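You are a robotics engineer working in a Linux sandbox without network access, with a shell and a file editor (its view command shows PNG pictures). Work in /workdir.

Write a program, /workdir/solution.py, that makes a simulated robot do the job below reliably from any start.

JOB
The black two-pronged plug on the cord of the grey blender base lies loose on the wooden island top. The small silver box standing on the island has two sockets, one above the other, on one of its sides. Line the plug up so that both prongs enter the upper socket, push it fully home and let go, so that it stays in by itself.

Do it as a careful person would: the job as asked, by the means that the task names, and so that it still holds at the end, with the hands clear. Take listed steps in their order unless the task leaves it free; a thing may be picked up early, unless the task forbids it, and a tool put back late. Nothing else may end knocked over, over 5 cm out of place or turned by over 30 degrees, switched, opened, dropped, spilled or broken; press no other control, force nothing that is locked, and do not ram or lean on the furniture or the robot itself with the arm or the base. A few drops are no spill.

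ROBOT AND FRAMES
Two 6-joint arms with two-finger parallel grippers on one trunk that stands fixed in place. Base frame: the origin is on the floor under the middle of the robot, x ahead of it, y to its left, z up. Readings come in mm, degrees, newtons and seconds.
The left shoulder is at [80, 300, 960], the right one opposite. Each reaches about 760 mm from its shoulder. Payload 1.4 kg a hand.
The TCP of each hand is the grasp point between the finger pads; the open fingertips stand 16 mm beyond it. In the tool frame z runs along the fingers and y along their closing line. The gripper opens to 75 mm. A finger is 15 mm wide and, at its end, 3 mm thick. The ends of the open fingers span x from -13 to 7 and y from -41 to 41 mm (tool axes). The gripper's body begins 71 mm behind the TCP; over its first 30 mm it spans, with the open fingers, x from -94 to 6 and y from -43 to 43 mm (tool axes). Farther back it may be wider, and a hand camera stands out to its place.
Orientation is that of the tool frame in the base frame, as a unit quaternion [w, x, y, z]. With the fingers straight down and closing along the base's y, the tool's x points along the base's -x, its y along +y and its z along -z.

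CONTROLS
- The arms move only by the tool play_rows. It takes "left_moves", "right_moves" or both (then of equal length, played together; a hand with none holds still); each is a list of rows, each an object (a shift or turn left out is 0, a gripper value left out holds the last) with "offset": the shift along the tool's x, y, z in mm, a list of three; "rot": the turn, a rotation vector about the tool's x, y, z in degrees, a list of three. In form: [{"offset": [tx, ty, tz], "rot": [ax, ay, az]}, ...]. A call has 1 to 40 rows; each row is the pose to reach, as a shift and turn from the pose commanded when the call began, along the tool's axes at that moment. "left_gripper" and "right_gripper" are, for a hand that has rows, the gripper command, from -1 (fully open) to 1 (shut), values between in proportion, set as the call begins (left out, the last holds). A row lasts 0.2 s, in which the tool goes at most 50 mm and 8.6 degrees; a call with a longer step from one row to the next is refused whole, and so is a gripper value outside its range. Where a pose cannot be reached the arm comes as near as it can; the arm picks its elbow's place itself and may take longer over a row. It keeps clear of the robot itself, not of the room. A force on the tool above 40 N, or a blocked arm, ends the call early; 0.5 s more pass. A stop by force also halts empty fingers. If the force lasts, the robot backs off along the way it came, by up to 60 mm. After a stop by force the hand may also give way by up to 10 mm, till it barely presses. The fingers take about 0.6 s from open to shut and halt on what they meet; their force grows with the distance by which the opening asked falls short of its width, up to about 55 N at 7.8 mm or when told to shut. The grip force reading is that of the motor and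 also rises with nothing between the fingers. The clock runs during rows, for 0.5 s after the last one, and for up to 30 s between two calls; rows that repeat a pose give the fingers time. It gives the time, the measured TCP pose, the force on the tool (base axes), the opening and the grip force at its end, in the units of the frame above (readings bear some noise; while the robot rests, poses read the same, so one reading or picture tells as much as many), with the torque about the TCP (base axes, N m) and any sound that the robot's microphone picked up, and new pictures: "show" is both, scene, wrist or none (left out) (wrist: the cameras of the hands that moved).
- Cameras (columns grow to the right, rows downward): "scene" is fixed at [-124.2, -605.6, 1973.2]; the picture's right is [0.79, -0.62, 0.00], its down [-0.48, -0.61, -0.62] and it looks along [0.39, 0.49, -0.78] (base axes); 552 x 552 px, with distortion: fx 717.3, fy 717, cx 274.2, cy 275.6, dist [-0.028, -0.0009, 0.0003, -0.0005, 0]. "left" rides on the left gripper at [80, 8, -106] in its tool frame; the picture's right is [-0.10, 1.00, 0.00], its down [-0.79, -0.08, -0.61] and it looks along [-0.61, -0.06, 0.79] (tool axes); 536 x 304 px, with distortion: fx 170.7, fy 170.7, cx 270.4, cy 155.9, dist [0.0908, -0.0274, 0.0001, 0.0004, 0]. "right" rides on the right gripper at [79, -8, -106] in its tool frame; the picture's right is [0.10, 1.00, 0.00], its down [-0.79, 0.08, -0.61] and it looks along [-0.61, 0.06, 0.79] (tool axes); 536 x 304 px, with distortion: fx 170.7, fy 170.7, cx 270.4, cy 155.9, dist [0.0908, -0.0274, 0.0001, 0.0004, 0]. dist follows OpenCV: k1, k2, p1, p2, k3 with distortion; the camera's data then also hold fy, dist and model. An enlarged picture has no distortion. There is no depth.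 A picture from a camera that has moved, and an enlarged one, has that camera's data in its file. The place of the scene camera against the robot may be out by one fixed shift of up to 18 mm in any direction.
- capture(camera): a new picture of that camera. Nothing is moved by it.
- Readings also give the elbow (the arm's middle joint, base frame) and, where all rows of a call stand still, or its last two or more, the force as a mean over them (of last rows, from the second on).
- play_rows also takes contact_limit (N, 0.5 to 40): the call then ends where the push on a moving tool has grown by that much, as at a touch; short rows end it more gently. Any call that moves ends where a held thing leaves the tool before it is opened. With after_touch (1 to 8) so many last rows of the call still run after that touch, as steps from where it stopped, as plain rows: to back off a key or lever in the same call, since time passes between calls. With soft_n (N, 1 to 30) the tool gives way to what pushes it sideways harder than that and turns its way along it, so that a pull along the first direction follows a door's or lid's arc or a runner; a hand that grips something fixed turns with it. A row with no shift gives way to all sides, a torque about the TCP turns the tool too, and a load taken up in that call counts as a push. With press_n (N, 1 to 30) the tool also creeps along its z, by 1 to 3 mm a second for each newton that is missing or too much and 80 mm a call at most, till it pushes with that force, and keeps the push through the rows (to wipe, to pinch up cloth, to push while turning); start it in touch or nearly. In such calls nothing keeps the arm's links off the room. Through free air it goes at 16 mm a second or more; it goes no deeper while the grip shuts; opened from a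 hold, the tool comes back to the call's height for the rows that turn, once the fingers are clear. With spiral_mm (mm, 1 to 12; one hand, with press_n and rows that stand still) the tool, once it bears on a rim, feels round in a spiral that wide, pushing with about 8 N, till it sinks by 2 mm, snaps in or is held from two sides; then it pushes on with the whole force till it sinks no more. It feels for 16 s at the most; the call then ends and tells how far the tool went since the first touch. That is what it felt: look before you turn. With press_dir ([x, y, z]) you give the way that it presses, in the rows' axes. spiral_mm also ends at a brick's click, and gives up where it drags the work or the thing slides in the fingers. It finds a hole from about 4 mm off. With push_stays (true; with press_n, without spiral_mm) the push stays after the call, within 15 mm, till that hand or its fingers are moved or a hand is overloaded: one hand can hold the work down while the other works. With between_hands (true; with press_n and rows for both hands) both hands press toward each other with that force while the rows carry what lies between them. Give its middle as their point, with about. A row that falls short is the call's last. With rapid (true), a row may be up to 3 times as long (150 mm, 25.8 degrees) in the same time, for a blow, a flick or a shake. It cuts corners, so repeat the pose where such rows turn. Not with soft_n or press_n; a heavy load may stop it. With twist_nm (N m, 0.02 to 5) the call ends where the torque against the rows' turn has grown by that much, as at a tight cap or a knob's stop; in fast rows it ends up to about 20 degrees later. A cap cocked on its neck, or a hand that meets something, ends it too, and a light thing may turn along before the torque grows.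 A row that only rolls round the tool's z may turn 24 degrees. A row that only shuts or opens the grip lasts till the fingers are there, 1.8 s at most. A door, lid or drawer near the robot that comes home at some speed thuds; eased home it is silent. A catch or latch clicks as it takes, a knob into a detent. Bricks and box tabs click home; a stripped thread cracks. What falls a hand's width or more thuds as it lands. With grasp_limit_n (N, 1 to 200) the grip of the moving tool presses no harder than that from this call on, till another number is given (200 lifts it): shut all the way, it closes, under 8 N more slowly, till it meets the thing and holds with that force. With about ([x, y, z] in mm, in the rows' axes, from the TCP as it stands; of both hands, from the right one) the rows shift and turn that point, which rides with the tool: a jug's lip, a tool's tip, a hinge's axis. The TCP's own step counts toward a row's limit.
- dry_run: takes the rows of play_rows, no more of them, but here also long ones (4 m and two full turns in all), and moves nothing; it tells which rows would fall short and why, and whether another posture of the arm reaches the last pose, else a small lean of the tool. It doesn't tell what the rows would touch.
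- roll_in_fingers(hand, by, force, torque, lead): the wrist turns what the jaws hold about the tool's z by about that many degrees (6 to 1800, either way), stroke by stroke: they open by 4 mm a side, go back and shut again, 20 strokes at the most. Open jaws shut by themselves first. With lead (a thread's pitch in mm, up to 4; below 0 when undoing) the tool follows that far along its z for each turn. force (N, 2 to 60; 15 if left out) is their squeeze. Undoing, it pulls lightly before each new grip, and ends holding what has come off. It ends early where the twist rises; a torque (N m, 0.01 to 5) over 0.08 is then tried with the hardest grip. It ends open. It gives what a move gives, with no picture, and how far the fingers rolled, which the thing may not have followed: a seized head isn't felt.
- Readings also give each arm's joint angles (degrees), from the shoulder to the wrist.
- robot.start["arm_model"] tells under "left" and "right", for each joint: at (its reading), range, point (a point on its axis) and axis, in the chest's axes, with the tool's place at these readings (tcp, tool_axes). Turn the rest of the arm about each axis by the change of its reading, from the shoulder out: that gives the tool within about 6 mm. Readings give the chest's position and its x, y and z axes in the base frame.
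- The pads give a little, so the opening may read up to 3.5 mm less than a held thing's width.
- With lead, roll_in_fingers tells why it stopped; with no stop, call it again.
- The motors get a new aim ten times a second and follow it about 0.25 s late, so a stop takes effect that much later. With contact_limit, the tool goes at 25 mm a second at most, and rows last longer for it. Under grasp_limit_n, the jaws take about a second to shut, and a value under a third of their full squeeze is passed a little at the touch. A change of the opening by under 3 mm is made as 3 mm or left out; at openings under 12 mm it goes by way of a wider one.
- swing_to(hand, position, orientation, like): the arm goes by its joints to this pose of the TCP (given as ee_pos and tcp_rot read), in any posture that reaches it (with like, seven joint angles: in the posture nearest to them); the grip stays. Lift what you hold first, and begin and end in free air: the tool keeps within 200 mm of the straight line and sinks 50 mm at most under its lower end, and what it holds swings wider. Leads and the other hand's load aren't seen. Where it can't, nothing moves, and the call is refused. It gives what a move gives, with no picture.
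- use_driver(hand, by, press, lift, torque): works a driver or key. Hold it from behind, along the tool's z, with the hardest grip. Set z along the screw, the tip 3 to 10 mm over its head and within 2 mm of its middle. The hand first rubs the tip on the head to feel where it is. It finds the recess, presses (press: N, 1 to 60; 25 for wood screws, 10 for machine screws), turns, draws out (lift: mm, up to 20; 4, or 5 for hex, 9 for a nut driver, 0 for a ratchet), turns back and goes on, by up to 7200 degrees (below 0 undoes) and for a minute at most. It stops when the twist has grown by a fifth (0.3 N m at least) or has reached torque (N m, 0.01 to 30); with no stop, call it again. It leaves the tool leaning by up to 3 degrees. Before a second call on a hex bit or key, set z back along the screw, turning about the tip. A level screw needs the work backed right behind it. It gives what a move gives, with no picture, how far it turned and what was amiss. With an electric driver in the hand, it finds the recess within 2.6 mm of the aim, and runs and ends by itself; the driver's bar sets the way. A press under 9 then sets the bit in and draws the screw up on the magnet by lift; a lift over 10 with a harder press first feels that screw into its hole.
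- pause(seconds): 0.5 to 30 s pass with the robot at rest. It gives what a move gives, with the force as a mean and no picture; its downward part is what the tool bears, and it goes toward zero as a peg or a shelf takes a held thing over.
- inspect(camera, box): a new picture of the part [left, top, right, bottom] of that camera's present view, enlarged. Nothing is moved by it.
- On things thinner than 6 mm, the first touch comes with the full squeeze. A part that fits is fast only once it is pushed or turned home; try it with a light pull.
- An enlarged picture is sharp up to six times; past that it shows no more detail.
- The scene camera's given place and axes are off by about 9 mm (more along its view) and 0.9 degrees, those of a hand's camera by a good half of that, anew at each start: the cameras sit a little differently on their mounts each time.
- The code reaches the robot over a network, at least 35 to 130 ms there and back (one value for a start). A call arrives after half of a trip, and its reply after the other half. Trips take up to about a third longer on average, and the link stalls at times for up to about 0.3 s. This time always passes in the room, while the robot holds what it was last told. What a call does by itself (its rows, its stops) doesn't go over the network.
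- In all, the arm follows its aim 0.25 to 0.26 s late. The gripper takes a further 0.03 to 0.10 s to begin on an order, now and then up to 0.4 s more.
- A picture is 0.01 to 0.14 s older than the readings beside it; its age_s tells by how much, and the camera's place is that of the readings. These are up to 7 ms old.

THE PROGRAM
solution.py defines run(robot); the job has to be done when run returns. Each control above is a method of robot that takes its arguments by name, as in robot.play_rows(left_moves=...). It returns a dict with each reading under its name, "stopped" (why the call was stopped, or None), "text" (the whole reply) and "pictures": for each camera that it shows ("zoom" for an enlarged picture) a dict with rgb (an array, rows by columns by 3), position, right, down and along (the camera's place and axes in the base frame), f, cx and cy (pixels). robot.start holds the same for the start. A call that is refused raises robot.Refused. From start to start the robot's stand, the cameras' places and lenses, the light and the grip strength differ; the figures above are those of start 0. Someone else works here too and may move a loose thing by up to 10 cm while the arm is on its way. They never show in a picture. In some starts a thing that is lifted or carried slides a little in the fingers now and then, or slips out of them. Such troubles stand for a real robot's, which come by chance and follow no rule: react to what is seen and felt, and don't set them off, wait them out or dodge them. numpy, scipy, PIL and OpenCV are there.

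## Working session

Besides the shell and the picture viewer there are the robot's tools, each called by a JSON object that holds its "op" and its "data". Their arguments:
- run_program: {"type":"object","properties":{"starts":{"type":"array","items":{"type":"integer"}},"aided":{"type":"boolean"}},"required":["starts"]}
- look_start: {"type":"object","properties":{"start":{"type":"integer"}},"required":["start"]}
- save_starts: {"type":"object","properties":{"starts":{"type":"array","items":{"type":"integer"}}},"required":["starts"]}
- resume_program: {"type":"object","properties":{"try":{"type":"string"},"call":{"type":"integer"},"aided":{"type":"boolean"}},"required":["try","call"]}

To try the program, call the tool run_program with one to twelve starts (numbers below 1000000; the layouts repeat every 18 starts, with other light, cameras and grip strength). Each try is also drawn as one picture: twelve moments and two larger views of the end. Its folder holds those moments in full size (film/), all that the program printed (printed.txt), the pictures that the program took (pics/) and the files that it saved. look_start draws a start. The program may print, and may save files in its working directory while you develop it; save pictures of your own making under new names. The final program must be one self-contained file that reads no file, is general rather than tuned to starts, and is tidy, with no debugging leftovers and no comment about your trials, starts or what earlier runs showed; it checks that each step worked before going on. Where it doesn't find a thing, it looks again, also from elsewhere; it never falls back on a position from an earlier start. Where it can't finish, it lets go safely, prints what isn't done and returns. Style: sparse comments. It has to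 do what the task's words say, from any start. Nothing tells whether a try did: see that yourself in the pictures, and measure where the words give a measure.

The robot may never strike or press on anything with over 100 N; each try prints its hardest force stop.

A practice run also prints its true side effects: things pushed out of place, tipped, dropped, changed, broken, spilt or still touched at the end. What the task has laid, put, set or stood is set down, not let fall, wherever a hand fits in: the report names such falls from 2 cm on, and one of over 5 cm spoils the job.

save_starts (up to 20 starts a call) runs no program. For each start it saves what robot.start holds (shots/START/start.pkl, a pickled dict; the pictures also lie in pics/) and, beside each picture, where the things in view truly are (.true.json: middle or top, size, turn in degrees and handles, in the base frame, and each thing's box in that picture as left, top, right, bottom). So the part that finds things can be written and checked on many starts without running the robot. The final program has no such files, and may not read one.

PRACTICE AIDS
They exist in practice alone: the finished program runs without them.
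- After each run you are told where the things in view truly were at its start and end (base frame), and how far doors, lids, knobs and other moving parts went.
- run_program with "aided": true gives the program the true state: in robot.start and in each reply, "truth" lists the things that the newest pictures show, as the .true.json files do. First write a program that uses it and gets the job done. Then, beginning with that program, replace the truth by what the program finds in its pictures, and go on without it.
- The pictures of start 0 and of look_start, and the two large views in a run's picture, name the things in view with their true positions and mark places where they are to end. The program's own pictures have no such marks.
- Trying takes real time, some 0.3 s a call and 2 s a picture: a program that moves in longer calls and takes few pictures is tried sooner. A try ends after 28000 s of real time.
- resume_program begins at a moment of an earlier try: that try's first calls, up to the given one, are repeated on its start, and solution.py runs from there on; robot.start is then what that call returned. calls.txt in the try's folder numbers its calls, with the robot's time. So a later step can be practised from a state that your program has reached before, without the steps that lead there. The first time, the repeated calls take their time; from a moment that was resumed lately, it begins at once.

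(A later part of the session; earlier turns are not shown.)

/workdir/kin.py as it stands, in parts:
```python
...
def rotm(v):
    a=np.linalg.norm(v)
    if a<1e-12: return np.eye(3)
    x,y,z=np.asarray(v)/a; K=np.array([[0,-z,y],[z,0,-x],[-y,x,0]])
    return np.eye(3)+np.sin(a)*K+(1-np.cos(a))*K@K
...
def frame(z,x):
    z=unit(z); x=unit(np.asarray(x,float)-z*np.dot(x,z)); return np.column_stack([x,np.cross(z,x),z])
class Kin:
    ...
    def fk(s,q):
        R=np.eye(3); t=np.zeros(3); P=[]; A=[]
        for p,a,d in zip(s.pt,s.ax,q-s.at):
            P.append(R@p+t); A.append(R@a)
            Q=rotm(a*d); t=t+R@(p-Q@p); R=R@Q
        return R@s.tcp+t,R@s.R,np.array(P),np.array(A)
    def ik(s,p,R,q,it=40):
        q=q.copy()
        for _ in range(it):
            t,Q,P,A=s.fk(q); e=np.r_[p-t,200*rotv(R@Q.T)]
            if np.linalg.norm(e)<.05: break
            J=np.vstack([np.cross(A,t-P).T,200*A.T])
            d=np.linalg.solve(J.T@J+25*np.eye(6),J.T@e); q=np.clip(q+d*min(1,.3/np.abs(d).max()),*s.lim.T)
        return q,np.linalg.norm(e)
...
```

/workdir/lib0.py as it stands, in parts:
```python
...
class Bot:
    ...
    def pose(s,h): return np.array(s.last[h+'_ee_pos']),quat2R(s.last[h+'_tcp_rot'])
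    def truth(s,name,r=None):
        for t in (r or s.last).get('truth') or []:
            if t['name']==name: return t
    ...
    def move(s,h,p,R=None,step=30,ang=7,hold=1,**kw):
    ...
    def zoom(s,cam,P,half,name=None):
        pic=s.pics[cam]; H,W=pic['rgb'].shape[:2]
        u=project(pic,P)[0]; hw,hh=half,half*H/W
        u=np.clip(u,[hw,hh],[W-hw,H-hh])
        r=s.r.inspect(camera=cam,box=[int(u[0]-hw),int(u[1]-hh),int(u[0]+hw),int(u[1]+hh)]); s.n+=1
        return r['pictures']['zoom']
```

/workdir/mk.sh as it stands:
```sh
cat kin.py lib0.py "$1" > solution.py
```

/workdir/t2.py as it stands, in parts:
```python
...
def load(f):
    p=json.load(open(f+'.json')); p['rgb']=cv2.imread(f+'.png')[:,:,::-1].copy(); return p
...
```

View /workdir/tmp/a.png

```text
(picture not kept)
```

```bash
cd /workdir; cat > e1.py <<'EOF'

def run(robot):
    b=Bot(robot)
    note=b.note; b.note=lambda h:None
    R=b.cmd['left'][1]
    b.move('left',b.cmd['left'][0]+[0,5,0],R,show='wrist')
    off=np.array([-2,-11,4.4])
    for x,z in ((490,992),(490,994),(490,996),(490,987),(490,985),(492,991),(493,991),(494,991),(488,991),(487,991),(486,991)):
        for y in (-42,-44,-45,-46,-47,-48,-49,-50,-51,-52):
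            e=np.array([x,y,z])-off-b.pose('left')[0]
            b.move('left',b.cmd['left'][0]+e*[.7,1,.7],R,step=30,hold=0)
        s=''
        for k in range(5):
            r=b.move('left',b.cmd['left'][0]+[-.7,-2,0],R,step=10,hold=0)
            s+=f" {(b.pose('left')[0]+off-[490,-55,990]).round(1)} {r['left_contact_force'][1]}"
            if 'heard' in r['text']: s+='HEARD'
        print((x,z),s,b.truth('blender plug')['centre'])
        b.move('left',b.cmd['left'][0]+[3.5,20,0],R,step=10,hold=0)
EOF
sh mk.sh e1.py
cat > out.sh <<'EOF'
d=$(ls -d /workdir/runs/* | tail -1); cut -c1-${1:-220} $d/printed.txt
EOF
```

```text
(no output)
```

{"op": "resume_program", "data": {"try": "005_start0", "call": 21, "aided": true}}

```text
start 0: the program ran to its end; ended at 170 s after 177 calls; force stops 0; side effects: blender plug is still touched; blender cord is still touched; picture: runs/008_start0/film.png
truly, at the start (base frame, mm): blender plug middle [500.0, 100.0, 918.0], turned -179.0 degrees; island outlet upper socket middle [490.0, -76.0, 998.0], turned -180.0 degrees; wind-up timer middle [529.0, 372.0, 942.0], turned 20.0 degrees; timer dial middle [539.0, 345.0, 944.0], turned to 0.0 degrees (shut 0.0, open 300.0); thing middle [490.0, -130.0, 965.0], turned -180.0 degrees; blender cord middle [557.0, 57.0, 949.0]; blender speed dial middle [680.0, 243.0, 985.0], turned to 0.0 degrees (shut 0.0, open 120.0); blender middle [680.0, 150.0, 975.0], turned -180.0 degrees; blender drive middle [680.0, 150.0, 1046.0], turned to -0.0 degrees (shut 0.0, open 180.0); boiled potato middle [748.0, 334.0, 926.0]; mashing bowl middle [750.0, 330.0, 936.0], turned 180.0 degrees
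truly, at the end (base frame, mm): blender plug middle [485.0, -48.0, 987.0], turned 179.0 degrees; island outlet upper socket middle [490.0, -76.0, 998.0], turned -180.0 degrees; thing middle [490.0, -130.0, 965.0], turned -180.0 degrees; blender cord middle [547.0, 28.0, 965.0]; kitchen scale middle [720.0, -50.0, 909.0], turned 0.0 degrees; blender middle [677.0, 150.0, 975.0], turned 177.0 degrees; blender drive middle [677.0, 150.0, 1046.0], turned to -0.1 degrees (shut 0.0, open 180.0); kitchen scale tare button middle [775.0, -136.0, 919.0], slid to -0.0 (shut 0.0, open 2.0); blender speed dial middle [683.0, 243.0, 985.0], turned to 0.0 degrees (shut 0.0, open 120.0); timer dial middle [539.0, 345.0, 944.0], turned to 0.0 degrees (shut 0.0, open 300.0); wind-up timer middle [529.0, 372.0, 942.0], turned 20.0 degrees; steel mixing bowl middle [900.0, -100.0, 938.0], turned 180.0 degrees
truly, parts that move: timer dial turns from 0 (shut) to 300 (open) degrees: 0 at the start, 0 to 0 on the way, 0 at the end; blender speed dial turns from 0 (shut) to 120 (open) degrees: 0 at the start, 0 to 0 on the way, 0 at the end; blender drive turns from 0 (shut) to 180 (open) degrees: -0 at the start, -0.1 to -0 on the way, -0.1 at the end; kitchen scale tare button slides from 0 (shut) to 2 (open) mm: -0 at the start, -0 to -0 on the way, -0 at the end
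(490, 992)  [0.9 1.8 0.5] 2.1 [1.1 1.6 0.5] 2.9 [1.3 1.3 0.5] 3.7 [1.5 1.5 0.5] 5.2 [1.5 1.2 0.5] 7.2 [491.0, -53.0, 989.0]
(490, 994)  [-0.1  2.1  3.6] 2.5 [0.6 1.6 3.1] 3.0 [0.6 1.2 3.1] 5.6 [1.  1.2 3.1] 4.9 [1.3 0.8 3.3] 5.6 [491.0, -53.0, 992.0]
(490, 996)  [0.2 2.2 5.5] 2.8 [0.3 0.8 4.3] 3.0 [0.4 0.3 4.4] 2.4 [0.9 0.  4.1] 2.5 [ 1.3 -0.4  4. ] 5.9 [491.0, -55.0, 993.0]
(490, 987)  [-0.4  1.7 -3.8] 3.1 [ 0.1  1.5 -3.7] 4.2 [ 0.6  0.9 -3.4] 3.4 [ 1.1  0.6 -3.6] 5.4 [ 1.4  0.8 -3.7] 5.7 [490.0, -54.0, 986.0]
(490, 985)  [ 0.1  2.1 -2.9] 2.3 [ 0.4  1.9 -2.7] 1.7 [ 1.   1.5 -2.5] 2.9 [ 2.7  2.1 -2.8] 4.4 [ 3.2  1.8 -2.8] 5.2 [491.0, -53.0, 987.0]
(492, 991)  [3.  1.9 3.1] 2.9 [3.2 1.6 2.8] 2.9 [3.5 1.3 2.9] 4.2 [3.9 1.1 2.9] 4.5 [4.2 0.7 2.9] 6.3 [493.0, -54.0, 993.0]
(493, 991)  [3.4 2.  4.3] 3.1 [3.9 1.6 4.6] 1.5 [4.5 1.5 4.8] 4.6 [4.9 1.2 4.8] 5.3 [5.7 0.9 4.8] 5.9 [494.0, -54.0, 995.0]
(494, 991)  [ 3.2  3.3 -0.4] 4.0 [ 3.3  3.1 -0.5] 5.2 [ 3.2  2.9 -0.6] 5.4 [ 3.2  2.4 -0.8] 6.8 [ 3.   1.9 -0.6] 8.6 [491.0, -53.0, 989.0]
(488, 991)  [-1.   2.2 -1. ] 0.9 [-1.6  1.  -0.9] 1.0 [-1.1  0.3 -1.3] 2.2 [-0.8  0.1 -1.2] 2.4 [-0.6 -0.1 -1.3] 3.5 [488.0, -55.0, 988.0]
(487, 991)  [-2.2  2.3  0.5] 3.2 [-2.3  1.4  0.2] 4.4 [-1.5  1.   0. ] 2.9 [ 0.   0.8 -0.2] 4.4 [ 0.1  0.7 -0.2] 4.6 [490.0, -53.0, 989.0]
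(486, 991)  [-2.2  3.1  1.4] 2.1 [-2.3  2.5  0.9] 3.9 [-0.2  1.   0.6] 2.8 [-0.3  0.7  0.6] 3.9 [-0.3  0.4  0.6] 6.0 [490.0, -53.0, 989.0]
```

```bash
cd /workdir; cat > e1.py <<'EOF'

def run(robot):
    b=Bot(robot)
    b.note=lambda h:None
    st=pickle.load(open('/workdir/shots/0/start.pkl','rb'))
    k=Kin(st,'left')
    def qnow():
        q=np.radians(b.last['left_joint angles'])[k.idx]
        return k.ik(*b.pose('left'),q)[0],q
    b.move('left',b.cmd['left'][0]+[0,25,0],hold=0)
    q0=k.ik(*b.cmd['left'],qnow()[1])[0]
    log=[]
    def go(dq):
        p,R,_,_=k.fk(q0+np.radians(dq))
        b.move('left',p,R,hold=0)
        a,c=qnow(); log.append((dq,np.degrees(a-q0),np.degrees(c-q0),b.last['left_contact_force'],b.last['left_moment']))
    amp=np.array([1.2,1.2,1.5,2,2,2])
    for s in list(np.linspace(0,1,7))+list(np.linspace(1,-1,13))[1:]+list(np.linspace(-1,1,13))[1:]:
        go(amp*s)
    rng=np.random.default_rng(0)
    for i in range(30): go(amp*rng.uniform(-1,1,6))
    pickle.dump(log,open('log.pkl','wb'))
EOF
sh mk.sh e1.py
```

```text
(no output)
```

{"op": "resume_program", "data": {"try": "005_start0", "call": 21, "aided": true}}

```text
start 0: the program ran to its end; ended at 77 s after 62 calls; force stops 0; side effects: blender plug is still touched; blender cord is still touched; picture: runs/009_start0/film.png
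truly, at the start (base frame, mm): blender plug middle [500.0, 100.0, 918.0], turned -179.0 degrees; island outlet upper socket middle [490.0, -76.0, 998.0], turned -180.0 degrees; wind-up timer middle [529.0, 372.0, 942.0], turned 20.0 degrees; timer dial middle [539.0, 345.0, 944.0], turned to 0.0 degrees (shut 0.0, open 300.0); thing middle [490.0, -130.0, 965.0], turned -180.0 degrees; blender cord middle [557.0, 57.0, 949.0]; blender speed dial middle [680.0, 243.0, 985.0], turned to 0.0 degrees (shut 0.0, open 120.0); blender middle [680.0, 150.0, 975.0], turned -180.0 degrees; blender drive middle [680.0, 150.0, 1046.0], turned to -0.0 degrees (shut 0.0, open 180.0); boiled potato middle [748.0, 334.0, 926.0]; mashing bowl middle [750.0, 330.0, 936.0], turned 180.0 degrees
truly, at the end (base frame, mm): blender plug middle [483.0, -17.0, 978.0], turned 176.0 degrees; island outlet upper socket middle [490.0, -76.0, 998.0], turned -180.0 degrees; blender cord middle [547.0, 42.0, 956.0]; thing middle [490.0, -130.0, 965.0], turned -180.0 degrees; kitchen scale middle [720.0, -50.0, 909.0], turned 0.0 degrees; blender middle [677.0, 150.0, 975.0], turned 177.0 degrees; blender drive middle [677.0, 150.0, 1046.0], turned to -0.1 degrees (shut 0.0, open 180.0); blender speed dial middle [683.0, 243.0, 985.0], turned to 0.0 degrees (shut 0.0, open 120.0); kitchen scale tare button middle [775.0, -136.0, 919.0], slid to -0.0 (shut 0.0, open 2.0); timer dial middle [539.0, 345.0, 944.0], turned to 0.0 degrees (shut 0.0, open 300.0); wind-up timer middle [529.0, 372.0, 942.0], turned 20.0 degrees; steel mixing bowl middle [900.0, -100.0, 938.0], turned 180.0 degrees; mashing bowl middle [750.0, 330.0, 936.0], turned -180.0 degrees; boiled potato middle [749.0, 335.0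, 926.0]
truly, parts that move: timer dial turns from 0 (shut) to 300 (open) degrees: 0 at the start, 0 to 0 on the way, 0 at the end; blender speed dial turns from 0 (shut) to 120 (open) degrees: 0 at the start, 0 to 0 on the way, 0 at the end; blender drive turns from 0 (shut) to 180 (open) degrees: -0 at the start, -0.1 to -0 on the way, -0.1 at the end; kitchen scale tare button slides from 0 (shut) to 2 (open) mm: -0 at the start, -0 to -0 on the way, -0 at the end
```

```bash
cd /workdir; d=$(ls -d runs/* | tail -1); python3 -c "import matplotlib" ; cat > t3.py <<EOF
import pickle,numpy as np,cv2
L=pickle.load(open('$d/log.pkl','rb'))
c=np.array([l[0] for l in L]);a=np.array([l[1] for l in L])
im=np.full((600,1200,3),255,np.uint8)
for j in range(6):
    o=np.array([200+400*(j%3),150+300*(j//3)]); S=np.array([70,-70])
    P=(np.c_[c[:,j],a[:,j]]*S+o).astype(np.int32)
    cv2.line(im,tuple(o+[-140,140]),tuple(o+[140,-140]),(200,200,200))
    cv2.polylines(im,[P[:31]],False,(255,0,0))
    for i in range(len(P)): cv2.circle(im,tuple(P[i]),2,(255,0,0) if i<31 else (0,0,255) if c[i,j]>c[i-1,j] else (0,160,0),-1)
cv2.imwrite('tmp/a.png',im)
print((a-c)[[6,18,30]].round(2))
EOF
python3 t3.py
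```

```text
[[ 0.17  0.11 -1.08 -0.03 -0.73 -0.2 ]
 [ 0.6   1.19 -0.2   1.32  0.29  0.09]
 [ 0.16 -0.21 -1.22  0.34 -0.92 -0.14]]Traceback (most recent call last):
  File "<string>", line 1, in <module>
    import matplotlib
ModuleNotFoundError: No module named 'matplotlib'
```

View /workdir/tmp/a.png

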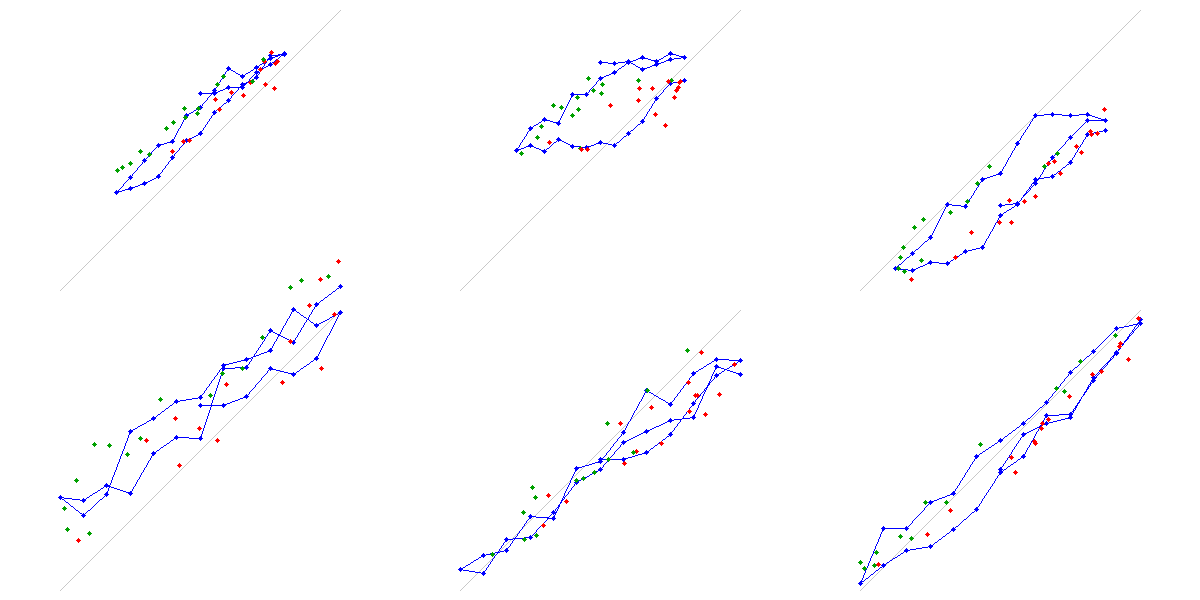

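```bash
cd /workdir; d=$(ls -d runs/* | tail -1); sed -i 's/a=np.array(\[l\[1\] for l in L\])/a=np.array([l[2] for l in L]);print((a-np.array([l[1] for l in L])).std(0).round(2))/' t3.py; python3 t3.py
```

```text
[0.04 0.06 0.04 0.11 0.06 0.06]
[[ 0.16  0.08 -1.08 -0.09 -0.66 -0.26]
 [ 0.56  1.28 -0.18  1.21  0.24  0.14]
 [ 0.16 -0.22 -1.18  0.31 -0.86 -0.26]]
```

View /workdir/tmp/a.png

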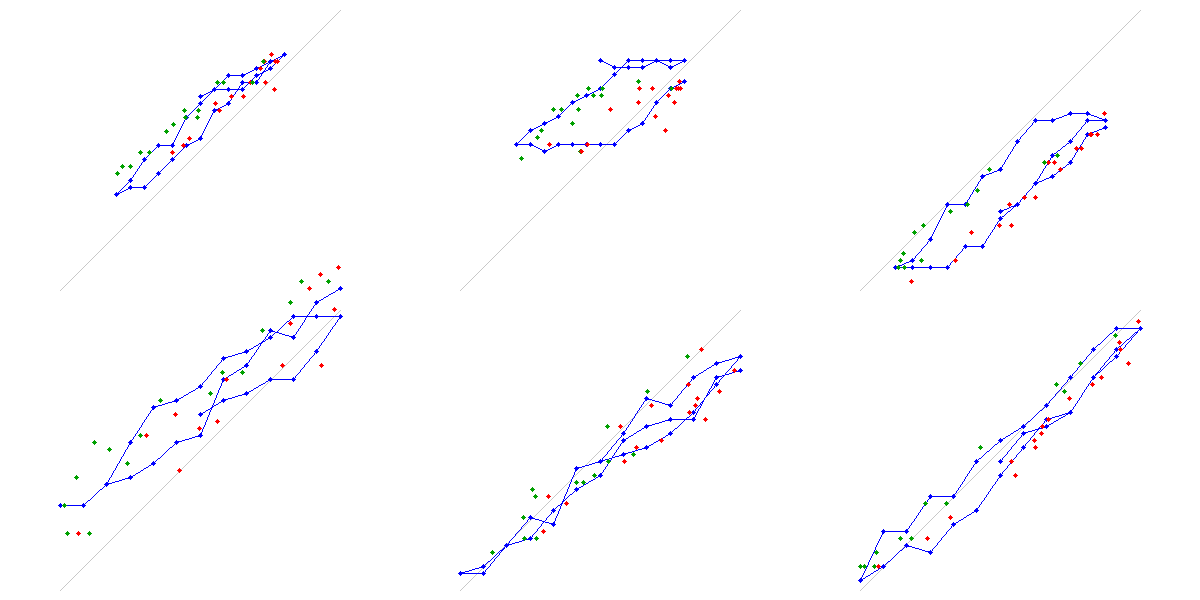

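```bash
cd /workdir; cat > e1.py <<'EOF'

def run(robot):
    b=Bot(robot)
    note=b.note; b.note=lambda h:b.pics.update(b.last.get('pictures',{}))
    plug=np.array(b.truth('blender plug')['centre']); sock=np.array(b.truth('island outlet upper socket')['centre'])+[0,3,-30]
    D={'start':robot.start}
    def grip(bb,az=0):
        r=np.radians(bb); return rotm([0,0,np.radians(az)])@frame([np.cos(r),0,-np.sin(r)],[-np.sin(r),0,-np.cos(r)])
    p,R=b.cmd['left']
    b.move('left',[p[0],p[1],960])
    def shoot(name,zs):
        D[name]=b.last
        P=np.array((b.truth('blender plug') or {'centre':plug})['centre'])
        tcp,Q=b.pose('left')
        for n,(what,half) in zs.items():
            D[name+'_'+n]=b.zoom('left',{'p':P+[0,0,8],'s':sock,'f':tcp+Q@[0,0,16]}[what],half)
        t=b.truth('blender plug'); print(name,t and (t['centre'],t['yaw'],t['tilt']))
    b.move('left',[370,170,1020],grip(58,-25),show='wrist')
    shoot('a',{'s':('s',75),'p':('p',45),'f':('f',67)})
    b.move('left',plug+[-85,-15,65],grip(55),show='wrist')
    shoot('b',{'s':('s',90),'p':('p',45)})
    b.move('left',plug+[-45,-20,15],grip(52),show='wrist')
    shoot('c',{'s':('s',90),'p':('p',67)})
    pickle.dump(D,open('data.pkl','wb'))
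EOF
sh mk.sh e1.py
```

```text
(no output)
```

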